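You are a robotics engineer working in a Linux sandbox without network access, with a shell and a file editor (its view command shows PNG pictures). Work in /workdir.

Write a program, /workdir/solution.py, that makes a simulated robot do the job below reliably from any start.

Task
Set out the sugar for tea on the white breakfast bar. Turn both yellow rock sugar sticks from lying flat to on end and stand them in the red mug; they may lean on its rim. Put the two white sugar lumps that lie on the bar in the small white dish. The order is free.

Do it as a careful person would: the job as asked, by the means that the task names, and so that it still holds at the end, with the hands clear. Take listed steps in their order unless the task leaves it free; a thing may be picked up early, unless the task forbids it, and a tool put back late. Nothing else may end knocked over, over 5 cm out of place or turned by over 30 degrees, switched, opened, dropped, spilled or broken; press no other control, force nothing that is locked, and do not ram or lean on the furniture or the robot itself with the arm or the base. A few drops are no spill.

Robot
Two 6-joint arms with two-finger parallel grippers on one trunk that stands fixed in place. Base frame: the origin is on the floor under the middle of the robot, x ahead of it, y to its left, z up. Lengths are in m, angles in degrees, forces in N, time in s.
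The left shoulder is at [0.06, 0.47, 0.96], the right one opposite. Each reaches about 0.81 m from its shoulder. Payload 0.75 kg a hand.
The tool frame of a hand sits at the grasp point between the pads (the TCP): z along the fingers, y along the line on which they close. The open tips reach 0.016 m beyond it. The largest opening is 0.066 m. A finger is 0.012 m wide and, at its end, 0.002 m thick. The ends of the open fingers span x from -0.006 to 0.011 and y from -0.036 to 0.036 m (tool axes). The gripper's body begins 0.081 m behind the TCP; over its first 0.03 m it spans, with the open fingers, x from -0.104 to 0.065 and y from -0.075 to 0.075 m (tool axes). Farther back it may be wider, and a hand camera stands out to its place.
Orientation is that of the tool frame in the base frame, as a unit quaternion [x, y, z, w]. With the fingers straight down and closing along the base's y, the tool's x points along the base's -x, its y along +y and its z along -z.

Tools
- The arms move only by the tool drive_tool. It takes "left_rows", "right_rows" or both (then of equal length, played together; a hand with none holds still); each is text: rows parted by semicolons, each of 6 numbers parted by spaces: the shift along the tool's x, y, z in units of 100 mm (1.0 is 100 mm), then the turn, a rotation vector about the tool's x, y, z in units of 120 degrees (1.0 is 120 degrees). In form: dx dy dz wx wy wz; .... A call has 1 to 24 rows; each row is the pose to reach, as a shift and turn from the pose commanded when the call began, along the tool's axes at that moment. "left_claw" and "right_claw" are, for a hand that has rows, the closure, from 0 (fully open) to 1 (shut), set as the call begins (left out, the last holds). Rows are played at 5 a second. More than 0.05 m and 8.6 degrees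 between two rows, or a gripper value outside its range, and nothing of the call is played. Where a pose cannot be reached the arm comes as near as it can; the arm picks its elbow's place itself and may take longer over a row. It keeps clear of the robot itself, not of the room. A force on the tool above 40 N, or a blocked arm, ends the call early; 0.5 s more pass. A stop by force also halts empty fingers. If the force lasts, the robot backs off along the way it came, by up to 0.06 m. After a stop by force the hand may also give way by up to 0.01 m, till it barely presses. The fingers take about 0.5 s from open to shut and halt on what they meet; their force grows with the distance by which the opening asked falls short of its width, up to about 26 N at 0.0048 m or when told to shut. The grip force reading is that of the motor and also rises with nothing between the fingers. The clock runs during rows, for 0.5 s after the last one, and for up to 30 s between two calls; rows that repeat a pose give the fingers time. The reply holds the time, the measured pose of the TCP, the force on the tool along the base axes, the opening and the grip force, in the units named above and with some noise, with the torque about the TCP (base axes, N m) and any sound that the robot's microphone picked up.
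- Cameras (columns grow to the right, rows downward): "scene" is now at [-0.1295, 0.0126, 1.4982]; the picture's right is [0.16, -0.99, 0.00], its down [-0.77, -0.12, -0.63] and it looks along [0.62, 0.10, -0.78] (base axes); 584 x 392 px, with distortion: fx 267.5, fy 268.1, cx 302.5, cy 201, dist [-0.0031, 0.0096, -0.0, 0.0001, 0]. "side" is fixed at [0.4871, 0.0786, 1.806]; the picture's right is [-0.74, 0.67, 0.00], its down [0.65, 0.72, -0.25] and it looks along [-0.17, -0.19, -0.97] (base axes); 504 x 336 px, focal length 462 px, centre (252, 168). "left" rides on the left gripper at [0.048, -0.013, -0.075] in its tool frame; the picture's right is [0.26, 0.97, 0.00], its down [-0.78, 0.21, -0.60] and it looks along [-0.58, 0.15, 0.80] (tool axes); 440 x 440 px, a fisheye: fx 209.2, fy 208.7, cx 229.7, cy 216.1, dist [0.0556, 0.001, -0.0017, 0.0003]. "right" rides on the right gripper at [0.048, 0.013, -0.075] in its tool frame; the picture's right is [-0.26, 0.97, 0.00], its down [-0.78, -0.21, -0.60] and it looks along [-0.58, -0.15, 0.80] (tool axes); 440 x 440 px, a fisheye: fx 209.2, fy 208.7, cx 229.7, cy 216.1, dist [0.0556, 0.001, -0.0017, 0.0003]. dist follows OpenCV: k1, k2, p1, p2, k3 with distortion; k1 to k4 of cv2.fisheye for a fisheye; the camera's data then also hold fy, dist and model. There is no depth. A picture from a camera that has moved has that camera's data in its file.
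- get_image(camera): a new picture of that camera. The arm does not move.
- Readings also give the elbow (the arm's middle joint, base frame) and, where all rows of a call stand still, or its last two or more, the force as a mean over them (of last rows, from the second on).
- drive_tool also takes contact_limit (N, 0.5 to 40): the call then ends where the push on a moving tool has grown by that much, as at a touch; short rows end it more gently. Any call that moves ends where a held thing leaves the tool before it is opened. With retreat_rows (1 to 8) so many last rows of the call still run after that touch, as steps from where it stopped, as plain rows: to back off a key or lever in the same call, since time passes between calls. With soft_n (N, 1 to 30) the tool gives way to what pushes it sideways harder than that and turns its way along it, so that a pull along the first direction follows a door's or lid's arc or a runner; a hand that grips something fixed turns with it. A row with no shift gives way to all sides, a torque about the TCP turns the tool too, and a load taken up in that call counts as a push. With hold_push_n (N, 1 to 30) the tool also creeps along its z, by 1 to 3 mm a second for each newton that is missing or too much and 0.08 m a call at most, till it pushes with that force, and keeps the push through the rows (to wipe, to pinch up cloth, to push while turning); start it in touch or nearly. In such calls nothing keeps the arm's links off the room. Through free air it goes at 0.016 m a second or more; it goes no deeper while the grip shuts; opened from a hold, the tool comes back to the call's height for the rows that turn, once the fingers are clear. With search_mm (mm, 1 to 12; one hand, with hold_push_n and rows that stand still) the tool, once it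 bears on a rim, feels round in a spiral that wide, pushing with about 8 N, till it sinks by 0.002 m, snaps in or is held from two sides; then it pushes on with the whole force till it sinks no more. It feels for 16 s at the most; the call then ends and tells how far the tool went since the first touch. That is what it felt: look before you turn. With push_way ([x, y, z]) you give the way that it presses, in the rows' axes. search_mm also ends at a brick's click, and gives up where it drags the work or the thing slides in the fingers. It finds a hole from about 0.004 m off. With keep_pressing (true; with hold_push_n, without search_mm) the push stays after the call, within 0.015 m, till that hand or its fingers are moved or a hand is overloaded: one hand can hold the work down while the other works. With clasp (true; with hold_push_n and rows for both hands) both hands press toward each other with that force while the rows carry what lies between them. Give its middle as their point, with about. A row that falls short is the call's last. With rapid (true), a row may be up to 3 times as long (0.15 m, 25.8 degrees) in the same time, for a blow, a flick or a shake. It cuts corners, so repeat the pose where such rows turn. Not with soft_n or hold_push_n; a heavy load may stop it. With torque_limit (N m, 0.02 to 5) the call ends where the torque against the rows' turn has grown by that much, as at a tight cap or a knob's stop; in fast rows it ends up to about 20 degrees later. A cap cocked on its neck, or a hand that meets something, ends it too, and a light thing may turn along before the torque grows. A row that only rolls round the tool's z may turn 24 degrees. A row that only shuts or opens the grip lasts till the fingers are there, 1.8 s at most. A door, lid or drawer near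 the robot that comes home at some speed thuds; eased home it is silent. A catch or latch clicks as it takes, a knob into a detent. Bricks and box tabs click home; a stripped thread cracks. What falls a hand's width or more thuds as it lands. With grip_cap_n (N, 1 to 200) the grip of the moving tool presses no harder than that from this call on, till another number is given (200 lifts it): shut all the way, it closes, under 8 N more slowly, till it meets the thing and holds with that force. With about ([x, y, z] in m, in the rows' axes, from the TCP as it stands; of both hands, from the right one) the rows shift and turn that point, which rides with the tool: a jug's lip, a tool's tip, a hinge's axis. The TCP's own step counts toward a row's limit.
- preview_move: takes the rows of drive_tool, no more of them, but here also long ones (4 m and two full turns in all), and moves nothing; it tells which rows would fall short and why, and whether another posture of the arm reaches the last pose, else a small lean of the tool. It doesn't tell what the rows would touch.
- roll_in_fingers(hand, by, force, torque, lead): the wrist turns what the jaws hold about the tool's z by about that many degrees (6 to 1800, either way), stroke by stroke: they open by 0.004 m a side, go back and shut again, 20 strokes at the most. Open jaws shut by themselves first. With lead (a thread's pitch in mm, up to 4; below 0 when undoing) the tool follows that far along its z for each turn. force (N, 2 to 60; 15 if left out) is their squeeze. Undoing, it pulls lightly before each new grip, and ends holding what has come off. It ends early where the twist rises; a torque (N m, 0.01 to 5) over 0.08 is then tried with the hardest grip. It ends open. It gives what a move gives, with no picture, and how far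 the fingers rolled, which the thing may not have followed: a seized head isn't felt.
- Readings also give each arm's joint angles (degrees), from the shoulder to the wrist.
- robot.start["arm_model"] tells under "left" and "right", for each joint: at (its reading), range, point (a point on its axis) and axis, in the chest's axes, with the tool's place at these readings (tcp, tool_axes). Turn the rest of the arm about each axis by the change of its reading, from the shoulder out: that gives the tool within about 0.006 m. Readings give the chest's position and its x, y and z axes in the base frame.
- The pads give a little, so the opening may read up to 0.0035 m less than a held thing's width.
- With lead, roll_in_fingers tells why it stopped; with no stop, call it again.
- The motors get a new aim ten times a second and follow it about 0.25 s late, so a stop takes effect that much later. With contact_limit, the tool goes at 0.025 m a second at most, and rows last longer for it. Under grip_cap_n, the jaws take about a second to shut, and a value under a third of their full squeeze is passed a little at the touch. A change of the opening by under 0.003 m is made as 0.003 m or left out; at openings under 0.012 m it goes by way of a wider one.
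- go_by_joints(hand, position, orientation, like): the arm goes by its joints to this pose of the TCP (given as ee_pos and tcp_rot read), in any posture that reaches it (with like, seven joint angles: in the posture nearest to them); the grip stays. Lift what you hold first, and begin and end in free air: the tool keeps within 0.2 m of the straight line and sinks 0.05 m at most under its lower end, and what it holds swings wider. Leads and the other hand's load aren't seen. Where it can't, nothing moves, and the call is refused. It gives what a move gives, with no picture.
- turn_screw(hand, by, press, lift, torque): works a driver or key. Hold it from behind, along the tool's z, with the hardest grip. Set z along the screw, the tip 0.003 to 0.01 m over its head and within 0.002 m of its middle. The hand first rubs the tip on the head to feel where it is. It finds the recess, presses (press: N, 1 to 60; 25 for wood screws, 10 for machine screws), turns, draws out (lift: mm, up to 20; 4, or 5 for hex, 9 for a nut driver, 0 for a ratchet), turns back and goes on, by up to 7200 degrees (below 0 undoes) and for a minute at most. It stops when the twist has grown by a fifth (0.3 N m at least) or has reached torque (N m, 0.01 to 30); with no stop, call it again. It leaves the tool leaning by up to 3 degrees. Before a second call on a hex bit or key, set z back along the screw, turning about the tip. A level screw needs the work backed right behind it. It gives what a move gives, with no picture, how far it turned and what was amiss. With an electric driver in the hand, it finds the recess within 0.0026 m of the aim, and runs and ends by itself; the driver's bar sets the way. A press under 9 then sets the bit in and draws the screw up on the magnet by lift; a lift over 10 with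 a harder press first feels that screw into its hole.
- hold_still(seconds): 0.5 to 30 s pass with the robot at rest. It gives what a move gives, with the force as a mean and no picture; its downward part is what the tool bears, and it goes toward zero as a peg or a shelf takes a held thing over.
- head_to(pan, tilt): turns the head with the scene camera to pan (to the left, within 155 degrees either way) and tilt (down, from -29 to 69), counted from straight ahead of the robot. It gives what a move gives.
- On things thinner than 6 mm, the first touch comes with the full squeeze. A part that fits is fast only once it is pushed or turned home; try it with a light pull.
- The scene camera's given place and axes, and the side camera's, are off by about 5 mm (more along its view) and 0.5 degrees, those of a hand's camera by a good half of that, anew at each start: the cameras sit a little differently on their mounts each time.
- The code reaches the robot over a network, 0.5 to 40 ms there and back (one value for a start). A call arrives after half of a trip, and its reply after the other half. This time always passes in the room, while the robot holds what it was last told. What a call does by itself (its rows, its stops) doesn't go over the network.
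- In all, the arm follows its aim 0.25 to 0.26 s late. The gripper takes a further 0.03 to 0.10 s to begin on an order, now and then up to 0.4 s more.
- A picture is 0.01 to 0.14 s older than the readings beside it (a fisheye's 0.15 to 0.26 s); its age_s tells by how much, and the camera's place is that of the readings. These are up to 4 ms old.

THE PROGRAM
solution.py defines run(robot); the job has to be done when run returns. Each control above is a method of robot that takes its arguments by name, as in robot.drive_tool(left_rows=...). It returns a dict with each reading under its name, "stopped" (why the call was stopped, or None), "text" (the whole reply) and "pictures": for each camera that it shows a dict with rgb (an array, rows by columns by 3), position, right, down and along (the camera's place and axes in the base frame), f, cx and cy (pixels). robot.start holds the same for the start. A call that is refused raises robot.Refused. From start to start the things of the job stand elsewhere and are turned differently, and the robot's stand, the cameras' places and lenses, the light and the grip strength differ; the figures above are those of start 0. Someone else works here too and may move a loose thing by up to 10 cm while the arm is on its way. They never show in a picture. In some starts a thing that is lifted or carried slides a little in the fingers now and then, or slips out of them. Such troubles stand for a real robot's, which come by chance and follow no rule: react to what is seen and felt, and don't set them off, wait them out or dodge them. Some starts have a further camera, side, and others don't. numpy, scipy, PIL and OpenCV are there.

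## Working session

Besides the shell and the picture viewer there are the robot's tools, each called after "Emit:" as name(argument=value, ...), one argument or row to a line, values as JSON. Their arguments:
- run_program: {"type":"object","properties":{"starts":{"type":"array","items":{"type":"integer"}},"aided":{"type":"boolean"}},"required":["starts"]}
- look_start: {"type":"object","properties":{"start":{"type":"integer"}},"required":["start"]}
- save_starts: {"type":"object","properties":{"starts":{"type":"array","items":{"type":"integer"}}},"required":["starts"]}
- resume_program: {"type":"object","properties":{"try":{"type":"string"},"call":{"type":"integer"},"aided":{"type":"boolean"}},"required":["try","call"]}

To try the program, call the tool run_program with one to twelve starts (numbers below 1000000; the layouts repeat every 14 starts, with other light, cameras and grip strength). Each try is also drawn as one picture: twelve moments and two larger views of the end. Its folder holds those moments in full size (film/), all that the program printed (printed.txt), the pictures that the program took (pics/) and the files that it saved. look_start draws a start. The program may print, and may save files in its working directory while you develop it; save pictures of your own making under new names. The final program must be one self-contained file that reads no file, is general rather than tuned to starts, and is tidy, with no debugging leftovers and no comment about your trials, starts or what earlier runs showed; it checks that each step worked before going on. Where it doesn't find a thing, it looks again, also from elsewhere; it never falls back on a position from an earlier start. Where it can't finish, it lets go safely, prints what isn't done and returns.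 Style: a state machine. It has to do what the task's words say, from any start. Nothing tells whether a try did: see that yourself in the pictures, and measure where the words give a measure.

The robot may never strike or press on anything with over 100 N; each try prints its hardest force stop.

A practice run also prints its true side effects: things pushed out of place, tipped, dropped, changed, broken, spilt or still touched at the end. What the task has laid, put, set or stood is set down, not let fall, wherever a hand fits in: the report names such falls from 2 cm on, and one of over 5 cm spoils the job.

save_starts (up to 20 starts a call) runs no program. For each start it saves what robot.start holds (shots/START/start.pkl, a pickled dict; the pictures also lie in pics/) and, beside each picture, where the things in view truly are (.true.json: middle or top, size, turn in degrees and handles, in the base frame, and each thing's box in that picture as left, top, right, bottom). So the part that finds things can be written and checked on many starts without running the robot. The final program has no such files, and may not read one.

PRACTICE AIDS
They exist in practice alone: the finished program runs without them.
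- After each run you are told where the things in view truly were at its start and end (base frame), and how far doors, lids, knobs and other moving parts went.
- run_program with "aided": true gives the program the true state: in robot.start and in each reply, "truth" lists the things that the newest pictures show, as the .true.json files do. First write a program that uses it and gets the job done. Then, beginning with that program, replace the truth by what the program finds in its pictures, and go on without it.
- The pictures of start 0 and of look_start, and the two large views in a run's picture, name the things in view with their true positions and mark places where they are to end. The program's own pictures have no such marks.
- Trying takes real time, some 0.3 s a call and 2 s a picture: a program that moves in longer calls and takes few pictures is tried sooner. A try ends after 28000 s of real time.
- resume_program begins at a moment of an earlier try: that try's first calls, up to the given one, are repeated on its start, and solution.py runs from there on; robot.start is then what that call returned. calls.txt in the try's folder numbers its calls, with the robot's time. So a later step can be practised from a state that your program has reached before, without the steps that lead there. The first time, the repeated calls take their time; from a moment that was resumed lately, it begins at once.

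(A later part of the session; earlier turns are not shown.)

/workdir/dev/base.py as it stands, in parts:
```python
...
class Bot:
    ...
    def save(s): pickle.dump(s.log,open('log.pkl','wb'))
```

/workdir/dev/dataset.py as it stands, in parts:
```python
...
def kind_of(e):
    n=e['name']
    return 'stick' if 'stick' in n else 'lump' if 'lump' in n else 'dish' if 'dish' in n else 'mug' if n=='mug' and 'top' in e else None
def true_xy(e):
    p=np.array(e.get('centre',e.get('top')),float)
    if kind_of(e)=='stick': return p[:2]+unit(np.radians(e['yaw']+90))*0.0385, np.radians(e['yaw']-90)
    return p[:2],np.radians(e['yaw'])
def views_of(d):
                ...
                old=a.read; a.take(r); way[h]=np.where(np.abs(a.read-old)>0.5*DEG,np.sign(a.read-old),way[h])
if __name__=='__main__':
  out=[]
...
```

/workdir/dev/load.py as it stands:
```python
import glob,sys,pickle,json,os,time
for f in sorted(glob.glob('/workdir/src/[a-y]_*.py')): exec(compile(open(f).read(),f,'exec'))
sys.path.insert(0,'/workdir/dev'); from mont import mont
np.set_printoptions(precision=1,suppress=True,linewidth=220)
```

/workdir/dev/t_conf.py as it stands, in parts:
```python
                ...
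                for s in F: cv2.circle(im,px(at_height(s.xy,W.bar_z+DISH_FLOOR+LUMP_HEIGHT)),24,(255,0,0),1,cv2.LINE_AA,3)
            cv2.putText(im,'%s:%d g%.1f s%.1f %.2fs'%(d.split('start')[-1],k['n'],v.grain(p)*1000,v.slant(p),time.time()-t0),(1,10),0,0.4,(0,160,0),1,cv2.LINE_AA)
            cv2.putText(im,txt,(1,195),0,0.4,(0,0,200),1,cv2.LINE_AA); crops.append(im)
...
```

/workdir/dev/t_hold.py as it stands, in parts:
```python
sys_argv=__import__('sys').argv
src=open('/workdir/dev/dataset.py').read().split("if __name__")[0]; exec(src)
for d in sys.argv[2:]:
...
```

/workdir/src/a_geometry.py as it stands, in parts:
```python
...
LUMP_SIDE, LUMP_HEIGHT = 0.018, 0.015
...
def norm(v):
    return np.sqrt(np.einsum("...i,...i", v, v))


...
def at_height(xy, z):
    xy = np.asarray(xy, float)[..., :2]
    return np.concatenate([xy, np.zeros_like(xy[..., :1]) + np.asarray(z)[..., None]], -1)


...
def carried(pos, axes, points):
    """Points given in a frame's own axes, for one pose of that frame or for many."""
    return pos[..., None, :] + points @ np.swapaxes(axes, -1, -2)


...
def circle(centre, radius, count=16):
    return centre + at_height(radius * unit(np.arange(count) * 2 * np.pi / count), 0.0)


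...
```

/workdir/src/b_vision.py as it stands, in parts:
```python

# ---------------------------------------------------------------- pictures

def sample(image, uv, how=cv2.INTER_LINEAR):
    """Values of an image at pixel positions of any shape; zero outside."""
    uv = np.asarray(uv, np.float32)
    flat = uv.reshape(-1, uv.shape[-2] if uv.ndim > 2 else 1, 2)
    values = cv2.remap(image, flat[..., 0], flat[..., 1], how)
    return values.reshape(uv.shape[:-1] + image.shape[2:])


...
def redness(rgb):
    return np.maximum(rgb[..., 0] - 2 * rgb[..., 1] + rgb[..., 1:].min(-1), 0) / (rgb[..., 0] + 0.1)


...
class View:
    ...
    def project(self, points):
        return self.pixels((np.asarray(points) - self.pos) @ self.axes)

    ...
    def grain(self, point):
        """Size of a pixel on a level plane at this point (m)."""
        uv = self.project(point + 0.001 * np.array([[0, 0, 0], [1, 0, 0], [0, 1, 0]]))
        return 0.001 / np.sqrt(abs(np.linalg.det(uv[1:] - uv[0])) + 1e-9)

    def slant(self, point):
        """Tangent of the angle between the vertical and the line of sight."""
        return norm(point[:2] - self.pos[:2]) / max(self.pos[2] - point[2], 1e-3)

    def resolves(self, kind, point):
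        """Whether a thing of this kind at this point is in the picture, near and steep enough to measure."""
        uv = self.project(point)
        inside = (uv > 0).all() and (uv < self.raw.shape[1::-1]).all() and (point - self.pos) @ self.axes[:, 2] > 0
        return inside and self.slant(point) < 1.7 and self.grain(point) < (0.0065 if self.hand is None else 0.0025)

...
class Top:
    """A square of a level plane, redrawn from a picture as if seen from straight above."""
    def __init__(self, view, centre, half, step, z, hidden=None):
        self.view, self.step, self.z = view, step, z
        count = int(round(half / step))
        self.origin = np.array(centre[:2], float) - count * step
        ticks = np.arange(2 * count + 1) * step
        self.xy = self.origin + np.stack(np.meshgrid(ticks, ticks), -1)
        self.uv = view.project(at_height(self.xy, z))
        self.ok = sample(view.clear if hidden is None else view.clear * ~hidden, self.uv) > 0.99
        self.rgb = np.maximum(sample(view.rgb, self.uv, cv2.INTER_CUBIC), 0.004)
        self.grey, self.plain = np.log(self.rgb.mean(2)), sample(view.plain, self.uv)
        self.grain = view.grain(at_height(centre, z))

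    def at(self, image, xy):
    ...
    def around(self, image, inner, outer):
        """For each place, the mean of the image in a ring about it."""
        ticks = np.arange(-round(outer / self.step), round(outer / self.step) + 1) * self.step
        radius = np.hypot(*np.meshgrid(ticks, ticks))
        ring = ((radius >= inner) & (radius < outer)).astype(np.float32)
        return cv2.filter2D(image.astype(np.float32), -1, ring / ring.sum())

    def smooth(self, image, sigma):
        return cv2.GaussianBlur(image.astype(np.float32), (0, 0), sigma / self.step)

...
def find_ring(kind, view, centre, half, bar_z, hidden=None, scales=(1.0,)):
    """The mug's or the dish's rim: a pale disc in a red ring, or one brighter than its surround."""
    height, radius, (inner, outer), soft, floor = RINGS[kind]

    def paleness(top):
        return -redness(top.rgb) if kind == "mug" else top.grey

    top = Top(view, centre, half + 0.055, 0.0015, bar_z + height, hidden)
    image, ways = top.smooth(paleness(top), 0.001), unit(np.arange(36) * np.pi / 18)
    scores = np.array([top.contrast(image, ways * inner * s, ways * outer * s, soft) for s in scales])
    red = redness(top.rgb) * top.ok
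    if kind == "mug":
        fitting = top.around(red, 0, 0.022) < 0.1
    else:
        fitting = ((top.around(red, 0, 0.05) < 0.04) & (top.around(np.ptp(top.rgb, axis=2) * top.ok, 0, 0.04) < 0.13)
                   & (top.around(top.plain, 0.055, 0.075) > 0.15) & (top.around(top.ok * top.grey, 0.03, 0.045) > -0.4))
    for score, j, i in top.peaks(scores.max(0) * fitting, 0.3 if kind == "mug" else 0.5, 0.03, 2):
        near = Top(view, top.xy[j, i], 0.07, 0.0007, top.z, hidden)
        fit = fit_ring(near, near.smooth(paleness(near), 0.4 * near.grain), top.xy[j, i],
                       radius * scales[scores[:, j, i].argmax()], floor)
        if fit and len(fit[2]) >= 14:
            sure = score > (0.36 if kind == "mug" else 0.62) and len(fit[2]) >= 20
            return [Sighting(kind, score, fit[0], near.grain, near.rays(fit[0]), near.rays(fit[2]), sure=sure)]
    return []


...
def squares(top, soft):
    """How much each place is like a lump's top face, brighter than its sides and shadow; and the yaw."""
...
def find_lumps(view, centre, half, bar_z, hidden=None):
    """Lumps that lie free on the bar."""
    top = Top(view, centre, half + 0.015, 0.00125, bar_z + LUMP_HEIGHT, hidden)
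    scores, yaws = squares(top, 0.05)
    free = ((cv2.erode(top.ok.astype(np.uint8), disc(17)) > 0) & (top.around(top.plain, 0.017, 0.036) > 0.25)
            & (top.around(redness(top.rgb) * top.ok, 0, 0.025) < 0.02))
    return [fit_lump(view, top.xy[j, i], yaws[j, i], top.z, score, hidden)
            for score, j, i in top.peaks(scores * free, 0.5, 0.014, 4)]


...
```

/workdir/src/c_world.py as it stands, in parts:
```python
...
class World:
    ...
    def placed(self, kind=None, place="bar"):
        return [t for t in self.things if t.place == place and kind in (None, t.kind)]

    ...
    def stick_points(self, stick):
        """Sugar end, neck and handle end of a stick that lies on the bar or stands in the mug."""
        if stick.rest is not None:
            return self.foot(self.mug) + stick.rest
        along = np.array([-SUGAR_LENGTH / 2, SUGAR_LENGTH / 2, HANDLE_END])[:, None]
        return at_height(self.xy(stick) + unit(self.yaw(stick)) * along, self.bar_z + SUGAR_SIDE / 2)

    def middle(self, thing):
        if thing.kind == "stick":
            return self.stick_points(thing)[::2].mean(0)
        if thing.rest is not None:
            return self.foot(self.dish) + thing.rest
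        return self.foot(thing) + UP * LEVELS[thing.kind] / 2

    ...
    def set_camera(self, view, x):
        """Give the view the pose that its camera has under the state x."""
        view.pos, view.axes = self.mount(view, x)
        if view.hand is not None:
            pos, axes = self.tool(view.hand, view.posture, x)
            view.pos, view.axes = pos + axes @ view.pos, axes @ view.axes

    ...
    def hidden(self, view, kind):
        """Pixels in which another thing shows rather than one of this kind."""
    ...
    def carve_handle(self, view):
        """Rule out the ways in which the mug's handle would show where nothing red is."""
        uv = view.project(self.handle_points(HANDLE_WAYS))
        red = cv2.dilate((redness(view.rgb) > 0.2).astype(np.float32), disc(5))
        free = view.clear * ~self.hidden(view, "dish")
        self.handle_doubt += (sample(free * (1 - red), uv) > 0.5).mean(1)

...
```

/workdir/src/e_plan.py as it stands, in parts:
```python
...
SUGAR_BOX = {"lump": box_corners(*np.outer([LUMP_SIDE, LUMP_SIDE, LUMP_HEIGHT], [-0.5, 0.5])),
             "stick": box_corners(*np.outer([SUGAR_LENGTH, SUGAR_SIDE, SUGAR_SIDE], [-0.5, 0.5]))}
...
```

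Emit:
run_program(
  starts=[6,7],
  aided=true,
)

```text
start 6: the program ran to its end; ended at 621 s after 286 calls; force stops 0; side effects: none; picture: runs/013_start6/film.png
truly, at the start (base frame, m): rock sugar stick middle [0.354, -0.272, 0.903], turned 65.0 degrees; mug top [0.523, -0.334, 0.901], turned 141.0 degrees; rock sugar stick middle [0.472, -0.102, 0.903], turned 64.0 degrees; sugar lump middle [0.378, -0.175, 0.902], turned 141.0 degrees; ground walnut dish middle [0.47, -0.004, 0.911], turned -90.0 degrees; sugar lump middle [0.387, -0.008, 0.902], turned -1.0 degrees; mug middle [0.508, -0.322, 0.938], turned 141.0 degrees
truly, at the end (base frame, m): rock sugar stick middle [0.535, -0.338, 0.97], turned 157.0 degrees; mug top [0.523, -0.334, 0.901], turned 141.0 degrees; rock sugar stick middle [0.504, -0.33, 0.97], turned 76.0 degrees; sugar lump middle [0.482, 0.01, 0.906], turned 137.0 degrees; ground walnut dish middle [0.47, -0.004, 0.911], turned -90.0 degrees; sugar lump middle [0.387, -0.008, 0.902], turned -1.0 degrees; mug middle [0.508, -0.322, 0.938], turned 141.0 degrees
 136 insp r -dH?s- 0.5 
 138 insp r -dH?ss 0.1 
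inspect: the lump is not where it was
[138 t=296] recover right 3
[141 t=303] search  3
 143 sear l -dHl-- 0.3 [('lump', [385, -7])]
 plan 4 ('right', 5.5, True) 0.7s
 plan 5 ('right', 3.4, True) 0.8s
 plan 3 ('right', 2.3, True) 0.2s
[144 t=316] inspect right 5
 146 insp r --H--s 0.1 
 148 gras r --H--s 0.1 
 154 down c3.4  tilt 0 left [ 1.  -0.5 -0.1] lag [1 0 0] side 1
 159 gras r --H--H 0.0 
   refit [-0.1  0.  -3.6] 3
 163 carr r m-H--H 0.4 
   holds []
 166 set_ r --H--H 0.0 
 175 down c2.6  tilt 93 left [-0.6  0.4 -0.1] lag [ 0  0  0  0  0 -1  0 -1] side 1
[179 t=374] confirm right 5
 181 conf r m-H--H 0.6 
   holds [[6, -6, 14, -4]]
 plan 4 ('right', 8.5, True) 1.5s
 plan 3 ('right', 2.6, True) 0.8s
[183 t=384] inspect right 3
 186 insp r -dH?sH 0.5 
 188 insp r -dH?sH 0.3 
inspect: the lump is not where it was
[188 t=399] recover right 3
[192 t=408] search  3
 194 sear l -dHl-H 0.3 [('lump', [385, -7])]
 plan 4 ('right', 8.5, True) 1.5s
 plan 3 ('right', 2.0, True) 0.5s
[195 t=422] inspect right 3
 198 insp r -dH?sH 0.3 
 200 insp r -dH?sH 0.1 
inspect: the lump is not where it was
[200 t=432] recover right 3
[204 t=441] search  3
 206 sear l -dHl-H 0.2 [('lump', [383, -8])]
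 plan 4 ('right', 8.4, True) 1.4s
 plan 3 ('right', 2.1, True) 0.6s
[207 t=455] inspect right 3
 210 insp r -dHlsH 0.5 
 212 gras r -dH?-H 0.4 
 plan 4 ('right', 8.4, True) 1.5s
[214 t=470] inspect right 4
 216 insp r -dH-sH 0.1 
 218 gras r -dH-?H 0.2 
[218 t=482] inspect right 4
 220 insp r -dH-sH 0.1 [('stick', [526, -104])]
 222 gras r --H-sH 0.1 
 226 down c14.7 RELAY tilt 25 left [ 0.  -0.6 -0.3] lag [-2  1  0] side 2
   refit [ 2.7  0.  -1.3] 0
 231 gras r --H-HH 0.0 
 235 set_ r --H-HH 0.0 
 240 down c12.0 RELAY tilt 25 left [-0.2  0.1 -1.1] lag [ 1  1 -1  2] side 1
 plan 4 ('right', 5.0, True) 5.9s
[245 t=534] inspect right 4
 247 insp r -dHlsH 0.6 
 249 gras r --H-sH 0.0 
 254 down c4.9  tilt 35 left [-0.3  0.  -0.6] lag [ 1  1 -1] side 1
 259 gras r -dH-HH 0.1 
   refit [-1.4  0.   2. ] -2
 263 carr r m-H-HH 0.3 
   holds [[6, -3, 14, -3]]
   refit [ 2.1  0.  -3. ] 3
 266 set_ r m-H-HH 0.3 
   holds []
 274 down c5.7  tilt 53 left [0.2 0.2 0.3] lag [-2  1  1 -1  0 -1  0  0] side 1
[278 t=603] confirm right 4
 280 conf r m-H-HH 0.3 
   holds [[12, -3, 12, -3], [-21, 3, -14, 7]]
[282 t=610] review  4
[282 t=610] confirm right 
 284 conf r -dHlHH 0.5 
   holds [[11, 14]]
Not done: a lump was not seen in the dish.
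t 621.4

start 7: the program ran to its end; ended at 479 s after 237 calls; force stops 0; side effects: none; picture: runs/013_start7/film.png
truly, at the start (base frame, m): rock sugar stick middle [0.449, -0.174, 0.903], turned -96.0 degrees; mug top [0.51, -0.26, 0.901], turned -94.0 degrees; rock sugar stick middle [0.543, -0.107, 0.903], turned 105.0 degrees; sugar lump middle [0.415, 0.11, 0.902], turned -163.0 degrees; ground walnut dish middle [0.529, 0.016, 0.911], turned 62.0 degrees; sugar lump middle [0.465, 0.114, 0.902], turned -115.0 degrees; mug middle [0.509, -0.279, 0.938], turned -94.0 degrees
truly, at the end (base frame, m): rock sugar stick middle [0.52, -0.261, 0.97], turned 145.0 degrees; mug top [0.51, -0.26, 0.901], turned -94.0 degrees; rock sugar stick middle [0.489, -0.259, 0.97], turned 87.0 degrees; sugar lump middle [0.54, 0.007, 0.906], turned -133.0 degrees; ground walnut dish middle [0.526, 0.018, 0.911], turned 62.0 degrees; sugar lump middle [0.519, 0.026, 0.906], turned -131.0 degrees; mug middle [0.509, -0.279, 0.938], turned -94.0 degrees
 !! call 133 drive_tool STOPPED stopped in row 5 (right hand): the held thing left the tool; the commanded pose is now the measured one | time: 249.8 / left_ee_pos: [0.2486, 0.5072, 1.1422] / left_tcp_rot: [-0.086, 0.982, -0.009, 0.169] / left_contact_force: [-0.2, 0.1, 0.0] / left_wrist_torque: [0.03, -0.04, 0.01] / left_grip_width: 0.0658 / left_
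grasp: stopped in row 5 (right hand): the held thing left the tool; the commanded pose is now the measured one
[134 t=251] recover right 4
 137 surv h mdHHsH 0.4 [('stick', [507, -117])]
 plan 4 ('right', 14.1, False) 7.6s
[137 t=257] inspect right 4
 139 insp r mdHHsH 0.3 
 141 gras r --HHsH 0.1 
 148 down c13.6 RELAY tilt 20 left [-0.   0.1 -1.9] lag [ 0 -1  2] side 1
 153 gras r --HHHH 0.0 
 157 set_ r --HHHH 0.0 
 164 down c12.5 RELAY tilt 20 left [0.8 1.1 2.2] lag [ 1 -1 -5  3] side 2
 plan 4 ('right', 6.4, True) 7.6s
[169 t=321] inspect right 4
 171 insp r -dHHsH 0.4 
 173 gras r -dHHsH 0.5 
 177 down c6.2  tilt 30 left [-0.8  0.3  0.1] lag [ 2 -2  0] side 1
   !! call 180 drive_tool STOPPED stopped in row 6 (right hand): the held thing left the tool; the commanded pose is now the measured one | time: 353.7 / left_ee_pos: [0.2484, 0.507, 1.1423] / left_tcp_rot: [-0.085, 0.982, -0.009, 0.169] / left_contact_force: [-0.6, 0.6, 0.3] / left_mean force: [-0.08, 0.14, 0.06] / left_wrist_torque: [0.02, 0.01, 
grasp: stopped in row 6 (right hand): the held thing left the tool; the commanded pose is now the measured one
[181 t=354] recover right 4
 184 surv h mdHHsH 0.4 [('stick', [482, -115])]
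 plan 4 ('right', 6.0, True) 7.5s
[184 t=360] inspect right 4
 186 insp r -dHHsH 0.3 
 188 gras r -dHHsH 0.1 
 192 down c6.4  tilt 15 left [ 0.6  0.  -0.4] lag [-2  1  0] side 1
   refit [-1.4  0.   4.6] -4
 197 gras r -dHHHH 0.3 
 201 carr r m-HHHH 0.2 
   holds [[9, 0, 9, 0]]
   refit [-1.8  0.  -4.3] 3
 204 set_ r --HHHH 0.0 
   refit [1.4 0.  5.4] -4
 207 carr r m-HHHH 0.0 
   holds [[6, 3, 12, -3]]
   refit [0.8 0.  6.1] -2
 210 set_ r --HHHH 0.0 
   refit [2.8 0.  1.1] 0
 213 carr r m-HHHH 0.2 
   holds [[9, 0, 9, 0]]
   refit [-2.8  0.  -1.1] 0
 216 set_ r --HHHH 0.0 
 225 down c6.4  tilt 68 left [-0.2 -0.3 -0.2] lag [ 2 -1  0  0  0 -1 -1  1] side 1
[229 t=460] confirm right 4
 231 conf r mdHHHH 0.4 
   holds [[9, -3, 9, -3], [-15, 0, -23, 2]]
[233 t=468] review  4
[233 t=468] confirm left 
 235 conf l -dHHHH 0.3 
   holds [[12, -11], [-6, 6]]
Done: both sticks stand in the mug and both lumps lie in the dish.
t 478.5
```

```bash
cd /workdir && head -70 runs/013_start6/printed.txt | cut -c1-200; echo ......; head -50 runs/013_start7/printed.txt | cut -c1-200
```

```text
 5 surv h mdllss 2.3 [('mug', [523, -327]), ('dish', [466, 3]), ('lump', [377, -170]), ('lump', [384, -2]), ('stick', [438, -79]), ('stick', [322, -252])]
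 plan 2 ('right', 0.6, True) 0.4s
[5 t=6] inspect right 2
 7 insp r -d-ls- 6.6 
 9 insp r --l?s- 0.7 
 11 gras r --?--- 0.0 
[11 t=22] inspect right 2
 13 insp r md?-ss 2.4 
 15 insp r -dl-s- 0.3 
 17 gras r --l--- 0.3 
 21 down c1.3  tilt 10 left [ 0.4 -0.7  0. ] lag [0 1 0] side 1
 26 gras r --H--- 0.0 
 29 carr r -dH--- 0.4 
 32 set_ r -dH--- 0.2 
 35 down c1.3  tilt 30 left [ 0.7  0.3 -0.2] lag [1 2 0] side 2
[38 t=64] confirm right 2
 40 conf r -dHls- 0.3 
   holds [[11, 14]]
 plan 3 ('right', 0.4, True) 0.5s
[42 t=72] inspect right 3
 44 insp r -dHls- 0.4 
 46 gras r --H?-- 0.0 
[46 t=81] inspect right 3
 48 insp r -dH?s- 0.3 
 50 insp r -dH?ss 0.4 
inspect: the lump is not where it was
[50 t=87] recover right 3
[53 t=94] search  3
 55 sear r -dHLs- 0.2 
 57 sear r -dHLss 0.8 
 59 sear r -dHL-- 0.4 
 61 sear r -dHLs- 0.1 
 63 sear r --HLss 0.1 
 65 sear r m-HL-- 0.5 
 67 sear r --HL-- 0.0 
 69 sear r --HL-- 0.0 
 71 sear r --HL-- 0.0 
 73 sear r --HL-- 0.0 
 75 sear r m-HL-- 0.4 
 77 sear r --HL-- 0.0 
[77 t=146] review right 3
[78 t=150] confirm left 
 80 conf l -dHls- 9.4 [('lump', [384, -7])]
   holds [[14, 15]]
 82 conf l -dHls- 1.4 
   holds []
 84 conf l -dH?s- 1.5 
   holds [[11, 13]]
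 plan 4 ('right', 5.5, True) 1.1s
 plan 5 ('right', 3.4, True) 1.4s
 plan 3 ('right', 1.4, True) 0.5s
[86 t=170] inspect right 3
 88 insp r -dH?s- 0.3 
 90 insp r -dH?ss 0.1 
inspect: the lump is not where it was
[90 t=183] recover right 3
[93 t=189] search  3
 95 sear r -dHLs- 0.2 
 97 sear r -dHLs- 0.3 
 99 sear r --HLss 0.3 
 101 sear r mdHLs- 0.1 
 103 sear r -dHL-- 0.1 
 105 sear r --HL-- 0.0 
 107 sear r --HL-s 0.0 
 109 sear r --HL-- 0.0 
 111 sear r --HL-- 0.0 
 113 sear r --HL-- 0.0 
 115 sear r --HL-- 0.0 
[115 t=234] review right 3
[115 t=234] confirm right 
......
 5 surv h mdllss 0.6 [('mug', [507, -257]), ('dish', [525, 18]), ('lump', [413, 112]), ('lump', [462, 116]), ('stick', [506, -113]), ('stick', [486, -175])]
 plan 2 ('left', 0.8, True) 0.5s
[5 t=9] inspect left 2
 7 insp l -d--s- 5.3 
 9 insp l -dll-- 4.6 
 11 gras l --ll-- 2.6 
 15 down c0.8  tilt 10 left [-0.7  0.2  0.8] lag [0 1 1] side 1
 20 gras l --Hl-- 0.3 
 23 carr l -dH-s- 0.2 
 26 set_ l -?H--- 0.0 
 32 down c0.8  tilt 35 left [-0.4  0.9 -1.4] lag [2 1 0] side 2
[35 t=58] confirm left 2
 37 conf l -dH-s- 0.5 
   holds [[12, -12]]
 plan 3 ('left', 1.2, True) 0.8s
[39 t=66] inspect left 3
 41 insp l -?Hls- 0.8 
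 43 gras l --Hl-- 0.2 
 49 down c1.2  tilt 10 left [ 0.9  0.  -0. ] lag [ 0  0 -1] side 1
 54 gras l --HH-- 0.0 
 57 carr l -dHHs- 0.3 
 60 set_ l --HH-- 0.0 
set_down: something is in the way
[63 t=105] recover left 3
 67 carr l -?HHs- 0.1 
 70 carr l -dHHs- 0.1 
 73 set_ l --HH-- 0.0 
 76 down c1.5  tilt 30 left [ 0.9 -0.5  0.3] lag [1 1 0] side 1
[79 t=128] confirm left 3
 81 conf l -dHHs- 1.4 
   holds [[12, -10], [-8, 8]]
 plan 4 ('right', 9.8, False) 9.4s
 plan 5 ('right', 1.6, True) 3.1s
[83 t=136] inspect right 5
 85 insp r mdHHs- 7.1 
 88 insp r mdHHss 0.4 
 90 gras r --HHss 1.4 
 94 down c1.6  tilt 30 left [ 0.4 -0.7 -0.1] lag [0 0 0] side 1
   refit [-1.2  0.   2.1] -2
 99 gras r --HHsH 0.1 
   refit [-2.5  0.  -1.6] 0
 103 carr r mdHHsH 1.8 
   holds []
 106 set_ r --HH-H 0.0 
 114 down c2.2  tilt 58 left [-0.1 -0.2  0.1] lag [-1  0  0 -1  0  0  1  0] side 1
[118 t=215] confirm right 5
 120 conf r mdHHsH 0.7 
   holds [[6, -6, 12, 0]]
 plan 4 ('right', 13.3, False) 5.1s
[122 t=223] inspect right 4
```

View /workdir/runs/013_start6/film.png

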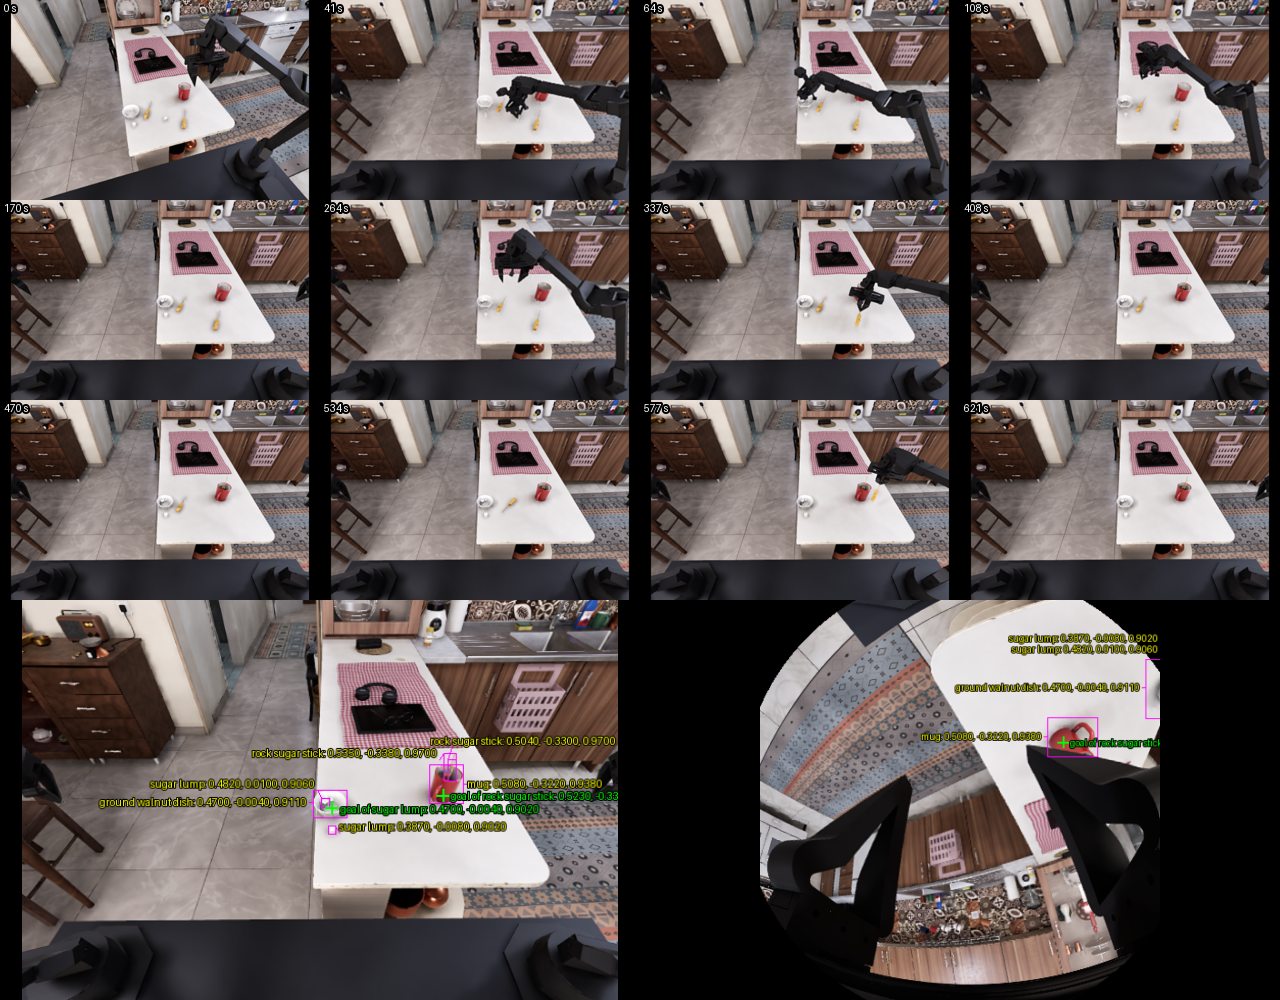

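```bash
cd /workdir && cat > dev/t_lump.py <<'E'
# crops of every lump that lies on the bar in hand pictures, with the detector's score
src=open('/workdir/dev/dataset.py').read().split("if __name__")[0]; exec(src)
from PIL import Image
crops=[]; out=sys.argv[1]
for d in sys.argv[2:]:
    for W,v,k,nxt,truth,way,arms in views_of(d):
        if not v.hand: continue
        W.x=nxt['x'].copy(); W.set_camera(v,W.x)
        for e in truth or []:
            if kind_of(e)!='lump' or e['centre'][2]>0.9035: continue
            xy,yaw=true_xy(e); p=at_height(xy,W.bar_z+LUMP_HEIGHT)
            if not v.resolves('lump',p): continue
            if k['hold'] and norm(xy-(k['pose'][0]+k['pose'][1]@k['hold'][0])[:2])<0.02: continue
            marks=circle(p,0.018,12)
            if sample(v.clear*~W.hidden(v,'lump'),v.project(marks)).mean()<0.95: continue
            F=[s for s in find_lumps(v,xy,0.012,W.bar_z,W.hidden(v,'lump')) if norm(s.xy-xy)<0.012]
            ok=F and F[0].sure
            if ok and not os.environ.get('ALL'): continue
            uv=v.project(p); r=int(0.035/v.grain(p))
            im=cv2.resize(cv2.getRectSubPix(v.raw,(2*r,2*r),tuple(map(float,uv))),(160,160),interpolation=cv2.INTER_CUBIC)
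            if os.environ.get('STRETCH'): im=np.clip((im.astype(float)-np.percentile(im,2))*255/(np.percentile(im,99.5)-np.percentile(im,2)+1),0,255).astype(np.uint8)
            cv2.putText(im,'%s:%d g%.1f s%.1f'%(d.split('start')[-1],k['n'],v.grain(p)*1000,v.slant(p)),(1,10),0,0.4,(0,160,0),1,cv2.LINE_AA)
            cv2.putText(im,'%.2f %s'%(F[0].score,F[0].sure) if F else 'none',(1,155),0,0.4,(0,0,200),1,cv2.LINE_AA); crops.append(im)
if crops:
    crops+=[crops[0]*0]*(-len(crops)%8)
    Image.fromarray(np.vstack([np.hstack(crops[i:i+8]) for i in range(0,len(crops),8)])).save(out)
E
OMP_NUM_THREADS=1 ALL=1 python3 dev/t_lump.py /tmp/m.png runs/013_start6
```

```text
(no output)
```

View /tmp/m.png

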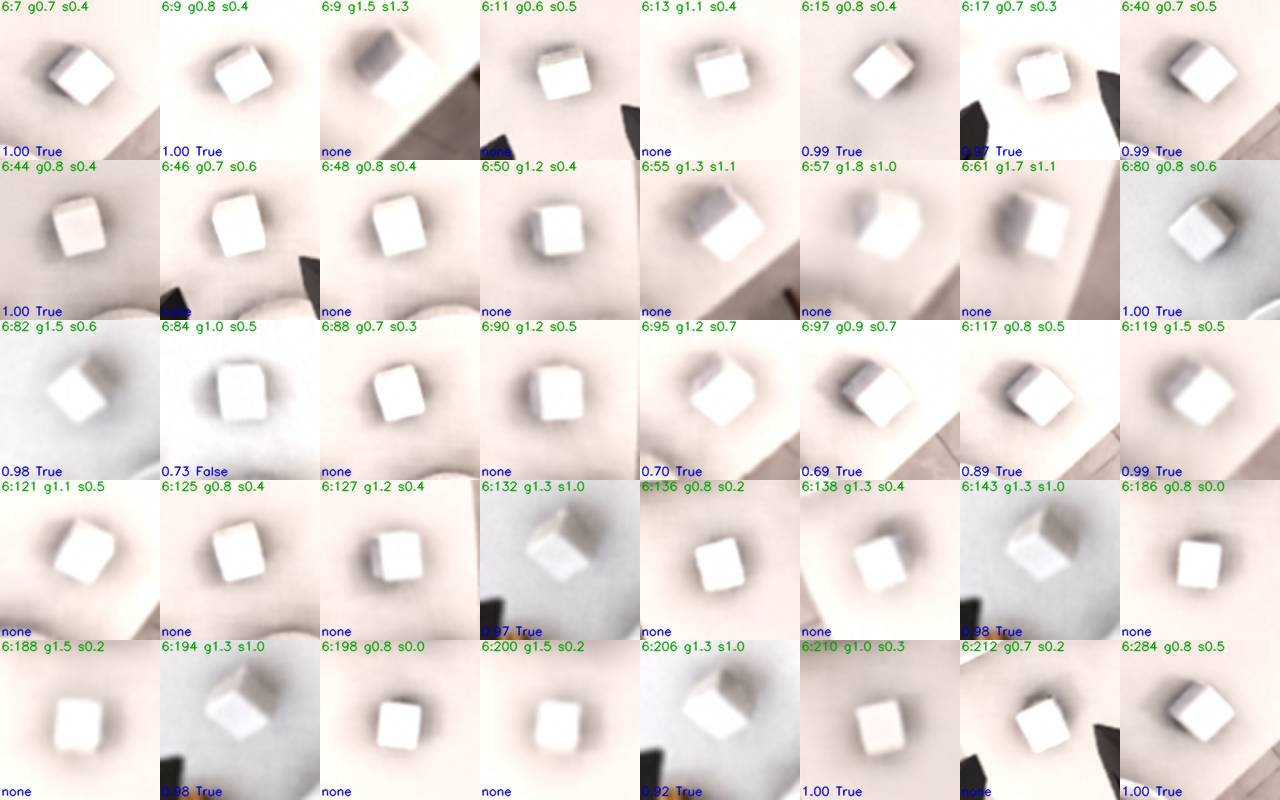

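```bash
cd /workdir && cat > /tmp/t.py <<'E'
src=open('/workdir/dev/dataset.py').read().split("if __name__")[0]; exec(src)
for W,v,k,nxt,truth,way,arms in views_of('runs/013_start6'):
    if k['n'] not in (11,13,46,48,50,88,136,186,198,121,55): continue
    W.x=nxt['x'].copy(); W.set_camera(v,W.x)
    for e in truth:
        if kind_of(e)!='lump' or e['centre'][2]>0.9035: continue
        xy,yaw=true_xy(e)
        if not v.resolves('lump',at_height(xy,.91)): continue
        top=Top(v,xy,0.027,0.00125,W.bar_z+LUMP_HEIGHT); c=len(top.grey)//2
        print(k['n'],xy,'white',v.raw[200,200]/v.rgb[200,200],'ptp %.3f grey %.2f plain %.2f'%(top.smooth(np.ptp(top.rgb,axis=2),0.003)[c,c],top.smooth(top.grey,0.003)[c,c],top.around(top.plain,0.017,0.036)[c,c]), 'raw',v.raw[tuple(v.project(at_height(xy,.91)).round().astype(int)[::-1])])
E
OMP_NUM_THREADS=1 python3 /tmp/t.py; grep -n "ptp" src/*.py
```

```text
11 [ 0.4 -0.2] white [255. 251. 247.] ptp 0.032 grey 0.01 plain 0.99 raw [255 255 255]
13 [ 0.4 -0.2] white [255. 255. 255.] ptp 0.003 grey -0.00 plain 0.97 raw [255 255 255]
13 [ 0.4 -0. ] white [255. 255. 255.] ptp 0.014 grey -2.26 plain 0.03 raw [37 33 34]
46 [ 0.4 -0. ] white [255. 255. 255.] ptp 0.003 grey -0.00 plain 0.91 raw [255 255 255]
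48 [ 0.4 -0. ] white [255. 255. 255.] ptp 0.004 grey -0.01 plain 0.95 raw [255 255 255]
50 [ 0.4 -0. ] white [255. 254. 253.] ptp 0.010 grey -0.01 plain 0.93 raw [254 254 254]
55 [ 0.4 -0. ] white [255. 253. 248.] ptp 0.028 grey 0.00 plain 0.76 raw [255 255 255]
88 [ 0.4 -0. ] white [255. 255. 255.] ptp 0.002 grey -0.00 plain 0.99 raw [255 254 255]
121 [ 0.4 -0. ] white [255. 255. 252.] ptp 0.012 grey 0.00 plain 0.96 raw [254 254 254]
136 [ 0.4 -0. ] white [255. 248. 243.] ptp 0.049 grey 0.02 plain 1.00 raw [254 254 254]
186 [ 0.4 -0. ] white [255. 250. 245.] ptp 0.040 grey 0.01 plain 0.99 raw [255 255 254]
198 [ 0.4 -0. ] white [255. 254. 249.] ptp 0.024 grey 0.00 plain 1.00 raw [255 254 255]
src/b_vision.py:50:        self.plain = ((np.ptp(soft, axis=2) < 0.11) & (soft.mean(2) > 0.7) & (rough < 0.05)).astype(np.float32)
src/b_vision.py:237:        fitting = ((top.around(red, 0, 0.05) < 0.04) & (top.around(np.ptp(top.rgb, axis=2) * top.ok, 0, 0.04) < 0.13)
src/b_vision.py:286:    white = (top.smooth(np.ptp(top.rgb, axis=2), 0.003) < 0.12) & (top.smooth(top.grey, 0.003) > -0.22)
src/b_vision.py:375:        pale = (np.ptp(top.rgb[around], axis=1) < 0.2) & (top.grey[around] > -0.55)
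src/e_plan.py:135:    depth = (height - TIP_GAP[kind] - np.ptp(TIP_X) / 2 * np.abs(np.sin(tilt))) / np.cos(tilt)
```

```bash
cd /workdir && cat > /tmp/t.py <<'E'
src=open('/workdir/dev/dataset.py').read().split("if __name__")[0]; exec(src)
for W,v,k,nxt,truth,way,arms in views_of('runs/013_start6'):
    if k['n'] not in (9,11,13,46,48,50,88,136,186,198,121,55): continue
    W.x=nxt['x'].copy(); W.set_camera(v,W.x)
    for e in truth:
        if kind_of(e)!='lump' or e['centre'][2]>0.9035: continue
        xy,yaw=true_xy(e)
        if not v.resolves('lump',at_height(xy,.91)): continue
        top=Top(v,xy,0.027,0.00125,W.bar_z+LUMP_HEIGHT,W.hidden(v,'lump')); c=len(top.grey)//2
        sc,yw=squares(top,0.05); j,i=np.unravel_index(sc.argmax(),sc.shape)
        print(k['n'],'score %.2f'%sc.max(),j-c,i-c,'ok',top.ok.mean().round(2),'red %.3f'%top.around(redness(top.rgb) * top.ok, 0, 0.025)[j,i])
E
OMP_NUM_THREADS=1 python3 /tmp/t.py
```

```text
9 score 1.00 1 -2 ok 1.0 red 0.020
9 score 0.44 -15 13 ok 0.99 red 0.030
11 score 1.00 1 -2 ok 1.0 red 0.030
13 score 0.99 0 -3 ok 1.0 red 0.027
13 score 0.06 -14 22 ok 0.04 red 0.006
46 score 0.89 1 -4 ok 0.98 red 0.024
48 score 0.94 1 -4 ok 1.0 red 0.024
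50 score 1.00 1 -4 ok 1.0 red 0.028
55 score 0.91 2 -4 ok 1.0 red 0.032
88 score 1.00 2 -2 ok 1.0 red 0.024
121 score 0.84 0 -3 ok 1.0 red 0.029
136 score 1.00 0 -2 ok 1.0 red 0.021
186 score 1.00 0 -2 ok 1.0 red 0.027
198 score 0.99 0 -2 ok 1.0 red 0.036
```

```bash
cd /workdir && python3 - <<'E'
import re
p='src/b_vision.py'; s=open(p).read()
s=s.replace("""        self.grain = view.grain(at_height(centre, z))
""","""        self.red, self.grain = (redness(self.rgb) > RED) & self.ok, view.grain(at_height(centre, z))
""")
s=s.replace("""    red = redness(top.rgb) * top.ok
    if kind == "mug":
        fitting = top.around(red, 0, 0.022) < 0.1
    else:
        fitting = ((top.around(red, 0, 0.05) < 0.04) & (top.around(np.ptp(top.rgb, axis=2) * top.ok, 0, 0.04) < 0.13)
""","""    if kind == "mug":
        fitting = top.around(top.red, 0, 0.022) < 0.2
    else:
        fitting = ((top.around(top.red, 0, 0.05) < 0.08) & (top.around(np.ptp(top.rgb, axis=2) * top.ok, 0, 0.04) < 0.16)
""")
s=s.replace("(top.around(redness(top.rgb) * top.ok, 0, 0.025) < 0.02))","(top.around(top.red, 0, 0.025) < 0.04))")
s=s.replace("""# ---------------------------------------------------------------- pictures
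""","""# ---------------------------------------------------------------- pictures

RED = 0.2  # the redness from which on a pixel may be the mug's

""")
open(p,'w').write(s)
p='src/c_world.py'; s=open(p).read()
s=s.replace("(redness(view.rgb) > 0.2)","(redness(view.rgb) > RED)")
open(p,'w').write(s)
E
grep -n "^5[4-9]\|^6[0-9]\|^7[0-9]" runs/013_start7/calls.txt | cut -c1-150 | head -30; ls runs/013_start7/pics | sed -n 1,60p | tr '\n' ' '
```

```text
54:54 89.2 s get_image
55:55 93.7 s drive_tool
56:56 93.7 s get_image
57:57 93.8 s get_image
58:58 97.8 s drive_tool
59:59 97.8 s get_image
60:60 98.0 s get_image
61:61 101.4 s drive_tool
62:62 103.1 s drive_tool
63:63 104.7 s drive_tool
64:64 106.2 s drive_tool
65:65 108.2 s drive_tool
66:66 108.2 s get_image
67:67 108.3 s get_image
68:68 113.0 s drive_tool
69:69 113.0 s get_image
70:70 113.1 s get_image
71:71 117.2 s drive_tool
72:72 117.2 s get_image
73:73 117.3 s get_image
74:74 120.8 s drive_tool
75:75 122.5 s drive_tool
76:76 124.3 s drive_tool
77:77 124.3 s get_image
78:78 126.2 s drive_tool
79:79 127.9 s drive_tool
000_left.json 000_left.png 000_right.json 000_right.png 000_scene.json 000_scene.png 000_side.json 000_side.png 005_scene.json 005_scene.png 006_scene.json 006_scene.png 009_left.json 009_left.png 011_left.json 011_left.png 014_left.json 014_left.png 020_left.json 020_left.png 024_left.json 024_left.png 025_scene.json 025_scene.png 027_left.json 027_left.png 028_scene.json 028_scene.png 030_left.json 030_left.png 031_scene.json 031_scene.png 039_left.json 039_left.png 044_left.json 044_left.png 047_scene.json 047_scene.png 050_left.json 050_left.png 052_left.json 052_left.png 061_left.json 061_left.png 064_left.json 064_left.png 066_scene.json 066_scene.png 068_left.json 068_left.png 069_scene.json 069_scene.png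 071_left.json 071_left.png 072_scene.json 072_scene.png 079_left.json 079_left.png 080_scene.json 080_scene.png 
```

```bash
cd /workdir && cat dev/moves.py dev/t_hold.py dev/t_detect.py | cut -c1-260
```

```text
import pickle,sys,numpy as np
np.set_printoptions(precision=1,suppress=True)
for d in sys.argv[1:]:
    log=pickle.load(open(d+'/log.pkl','rb')); n=0; last={}; state=None; T=0
    print(d)
    for name,k,r in log:
        if name=='note': state=k['state']; continue
        if name!='start': n+=1
        T=r.get('time',T); t=r.get('truth')
        if not t or name not in('start','get_image'): continue
        for e in t:
            if 'centre' not in e: continue
            nm=e['name']; p=np.array(e['centre'])
            if 'stick' in nm or 'lump' in nm:
                if p[2]>0.9045: continue
                L=last.setdefault(nm,[])
                if not any(np.linalg.norm(p-q)<0.0025 for q in L):
                    if n: print('   call %d (%s) t=%.0f new place of %s %s yaw %s'%(n,state,T,nm,p*1000,e['yaw']))
                    else: print('   start',nm,p*1000,e['yaw'])
                    L.append(p)
                continue
            if nm in last and np.linalg.norm(p-last[nm][0])>0.0015:
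                print('   call %d-%d (%s) t=%.0f %s moved %s'%(last[nm][1],n,state,T,nm,(p-last[nm][0])*1000))
            last[nm]=(p,n)
sys_argv=__import__('sys').argv
src=open('/workdir/dev/dataset.py').read().split("if __name__")[0]; exec(src)
for d in sys.argv[2:]:
    for W,v,k,nxt,truth,way,arms in views_of(d):
        if not k['hold'] or k['piece']<4 or k['state']=='set_down' or arms[k['hand']].opening<0.0005 or not v.hand: continue
        a=arms[k['hand']]; pos,ax=a.pose
        hp,ha,w=k['hold']; out=[]
        far=lambda p,A:p-A[:,0]*SUGAR_LENGTH/2
        pad=hp+ha[:,0]*((FINGERTIPS-[0,0,0.007]-hp)@ha[:,0]); t0=time.time()
        for ang,sl in ((0,0),(-8,0),(-20,0),(0,-0.006)):
            R=rot(1,-ang*DEG); h=Hold(None,pad+R@(hp-pad-ha[:,0]*sl),R@ha,w); ch=h.refit([v],(pos,ax))
            out.append('%s%s'%('*' if ch else ' ',((far(h.pos,h.axes)-far(hp,ha))*1000)[::2].round().astype(int)))
        print(d[-1],k['n'],k['state'],'tilt %.0f'%np.degrees(np.arctan2(-ha[2,0],-ha[0,0])),*out,'%.1fs'%((time.time()-t0)/4))
sys_argv=__import__('sys').argv
src=open('/workdir/dev/dataset.py').read().split("if __name__")[0]; exec(src)
from PIL import Image
KINDS=os.environ.get('K','mug,dish,lump,stick').split(',')
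stat={}; crops=[]
def crop(v,p,label):
    uv=v.project(p); r=int(np.clip(0.075/v.grain(p),25,130))
    im=cv2.getRectSubPix(v.raw,(2*r,2*r),tuple(map(float,uv))); im=cv2.resize(im,(160,160),interpolation=cv2.INTER_CUBIC)
    for i,l in enumerate(label.split('|')): cv2.putText(im,l,(1,10+11*i),0,0.36,(0,160,0),1,cv2.LINE_AA)
    crops.append(im)
for d in sys.argv[2:]:
    for W,v,k,nxt,truth,way,arms in views_of(d):
        W.x=nxt['x'].copy(); W.set_camera(v,W.x)
        if W.outline is None and v.hand is None: W.outline=find_bar(v,WORK_CENTRE,WORK_HALF+0.1,W.bar_z)
        if k['hold']:
            kind='lump' if k['piece']<4 else 'stick'
            v.held=v.silhouette(carried(*k['pose'],carried(*k['hold'][:2],SUGAR_BOX[kind]*[1.1,1.3,1.3])),2)
        for kind in KINDS:
            T=[true_xy(e) for e in truth if kind_of(e)==kind and (kind in RINGS or e['centre'][2]<0.9035)]
            tag=(kind,'hand' if v.hand else 'head'); S=stat.setdefault(tag,dict(hit=0,miss=0,false=0,err=[]))
            name='%s:%d'%(d.split('start')[-1],k['n'])
            for xy,yaw in T:
                if k['hold'] and kind not in RINGS and norm(xy-(k['pose'][0]+k['pose'][1]@k['hold'][0])[:2])<0.02: continue
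                t=[t for t in W.things if t.kind==kind][0]; keep=W.x.copy(); W.x[t.slot:t.slot+3]=*xy,yaw*(kind not in RINGS)
                p=at_height(xy,W.bar_z+LEVELS[kind]); inview=W.in_view(v,t); W.x=keep
                f=[s for s in W.detect(v,kind,xy,0.02) if norm(s.xy-xy)<0.018] if v.resolves(kind,p) else []
                if f: S['hit']+=1
                elif inview or (v.hand is None and k['state']=='survey'): S['miss']+=1; crop(v,p,'%s %s|g%.1f s%.1f %s'%(name,kind,v.grain(p)*1000,v.slant(p),'' if inview else 'out'))
            if os.environ.get('F'):
                c,h=(WORK_CENTRE,WORK_HALF) if v.hand is None else (v.pos[:2]+v.axes[:2,2]*0.1,0.22)
                A=[true_xy(e)[0] for e in truth if kind_of(e)==kind]+[W.xy(t) for t in W.placed(kind)]
                for s in W.detect(v,kind,c,h):
                    if W.margin_on_bar(s.xy)>((0.02 if v.hand is None else 0.003) if kind=="lump" else 0.0) and not any(norm(s.xy-a)<0.02 for a in A):
                        S['false']+=1; crop(v,at_height(s.xy,W.bar_z+LEVELS[kind]),'%s %s|FALSE %.2f'%(name,kind,s.score))
for k,s in stat.items(): print(k,s['hit'],'miss',s['miss'],'false',s['false'])
if crops:
    crops+= [crops[0]*0]*(-len(crops)%10)
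    Image.fromarray(np.vstack([np.hstack(crops[i:i+10]) for i in range(0,min(len(crops),80),10)])).save(sys.argv[1])
```

```bash
cd /workdir && python3 dev/moves.py runs/013_start7 runs/013_start6; cat > dev/pics.py <<'E'
# usage: pics.py run n1 n2 ... : hand pictures by the trace's call number, with the planned fingertips and map drawn in
src=open('/workdir/dev/dataset.py').read().split("if __name__")[0]; exec(src)
from PIL import Image
want=list(map(int,sys.argv[2:])); ims=[]
for W,v,k,nxt,truth,way,arms in views_of(sys.argv[1]):
    if k['n'] not in want: continue
    W.x=nxt['x'].copy(); W.set_camera(v,W.x); im=v.raw.copy()
    if not v.hand: im=cv2.resize(im,(440,295)); im=np.vstack([im,np.zeros((145,440,3),np.uint8)])
    else:
        def dots(P,c):
            for p in v.project(P): cv2.circle(im,tuple(np.round(p*8).astype(int).tolist()),8,c,-1,cv2.LINE_AA,3)
        if not os.environ.get('RAW'):
          for t in W.placed(): dots(W.marks(t),(0,200,0))
          for t in W.placed(place='home'): dots(W.stick_points(t) if t.kind=='stick' else W.middle(t)[None],(0,0,255))
          if k['hold']: dots(carried(*k['pose'],carried(*(nxt['hold'] or k['hold'])[:2],SUGAR_BOX['lump' if k['piece']<4 else 'stick'])),(0,200,255))
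    cv2.putText(im,'%d %s'%(k['n'],k['state']),(4,14),0,0.5,(0,255,0),1,cv2.LINE_AA); ims.append(im)
c=min(3,len(ims)); ims+=[ims[0]*0]*(-len(ims)%c)
Image.fromarray(np.vstack([np.hstack(ims[i:i+c]) for i in range(0,len(ims),c)])).save('/tmp/m.png')
E
OMP_NUM_THREADS=1 python3 dev/pics.py runs/013_start7 56 59 66 72 77 81
```

```text
runs/013_start7
   start rock sugar stick [ 449. -174.  903.] -96.0
   start rock sugar stick [ 543. -107.  903.] 105.0
   start sugar lump [415. 110. 902.] -163.0
   start sugar lump [465. 114. 902.] -115.0
   call 77-81 (set_down) t=130 ground walnut dish moved [-3.  2.  0.]
   call 169 (set_down) t=321 new place of rock sugar stick [456. -92. 903.] yaw -137.0
   call 184 (grasp) t=360 new place of rock sugar stick [454. -90. 903.] yaw -132.0
runs/013_start6
   start rock sugar stick [ 354. -272.  903.] 65.0
   start rock sugar stick [ 472. -102.  903.] 64.0
   start sugar lump [ 378. -175.  902.] 141.0
   start sugar lump [387.  -8. 902.] -1.0
   call 218 (inspect) t=482 new place of rock sugar stick [ 560. -120.  903.] yaw 63.0
   call 241 (set_down) t=526 new place of rock sugar stick [ 455. -138.  903.] yaw -129.0
```

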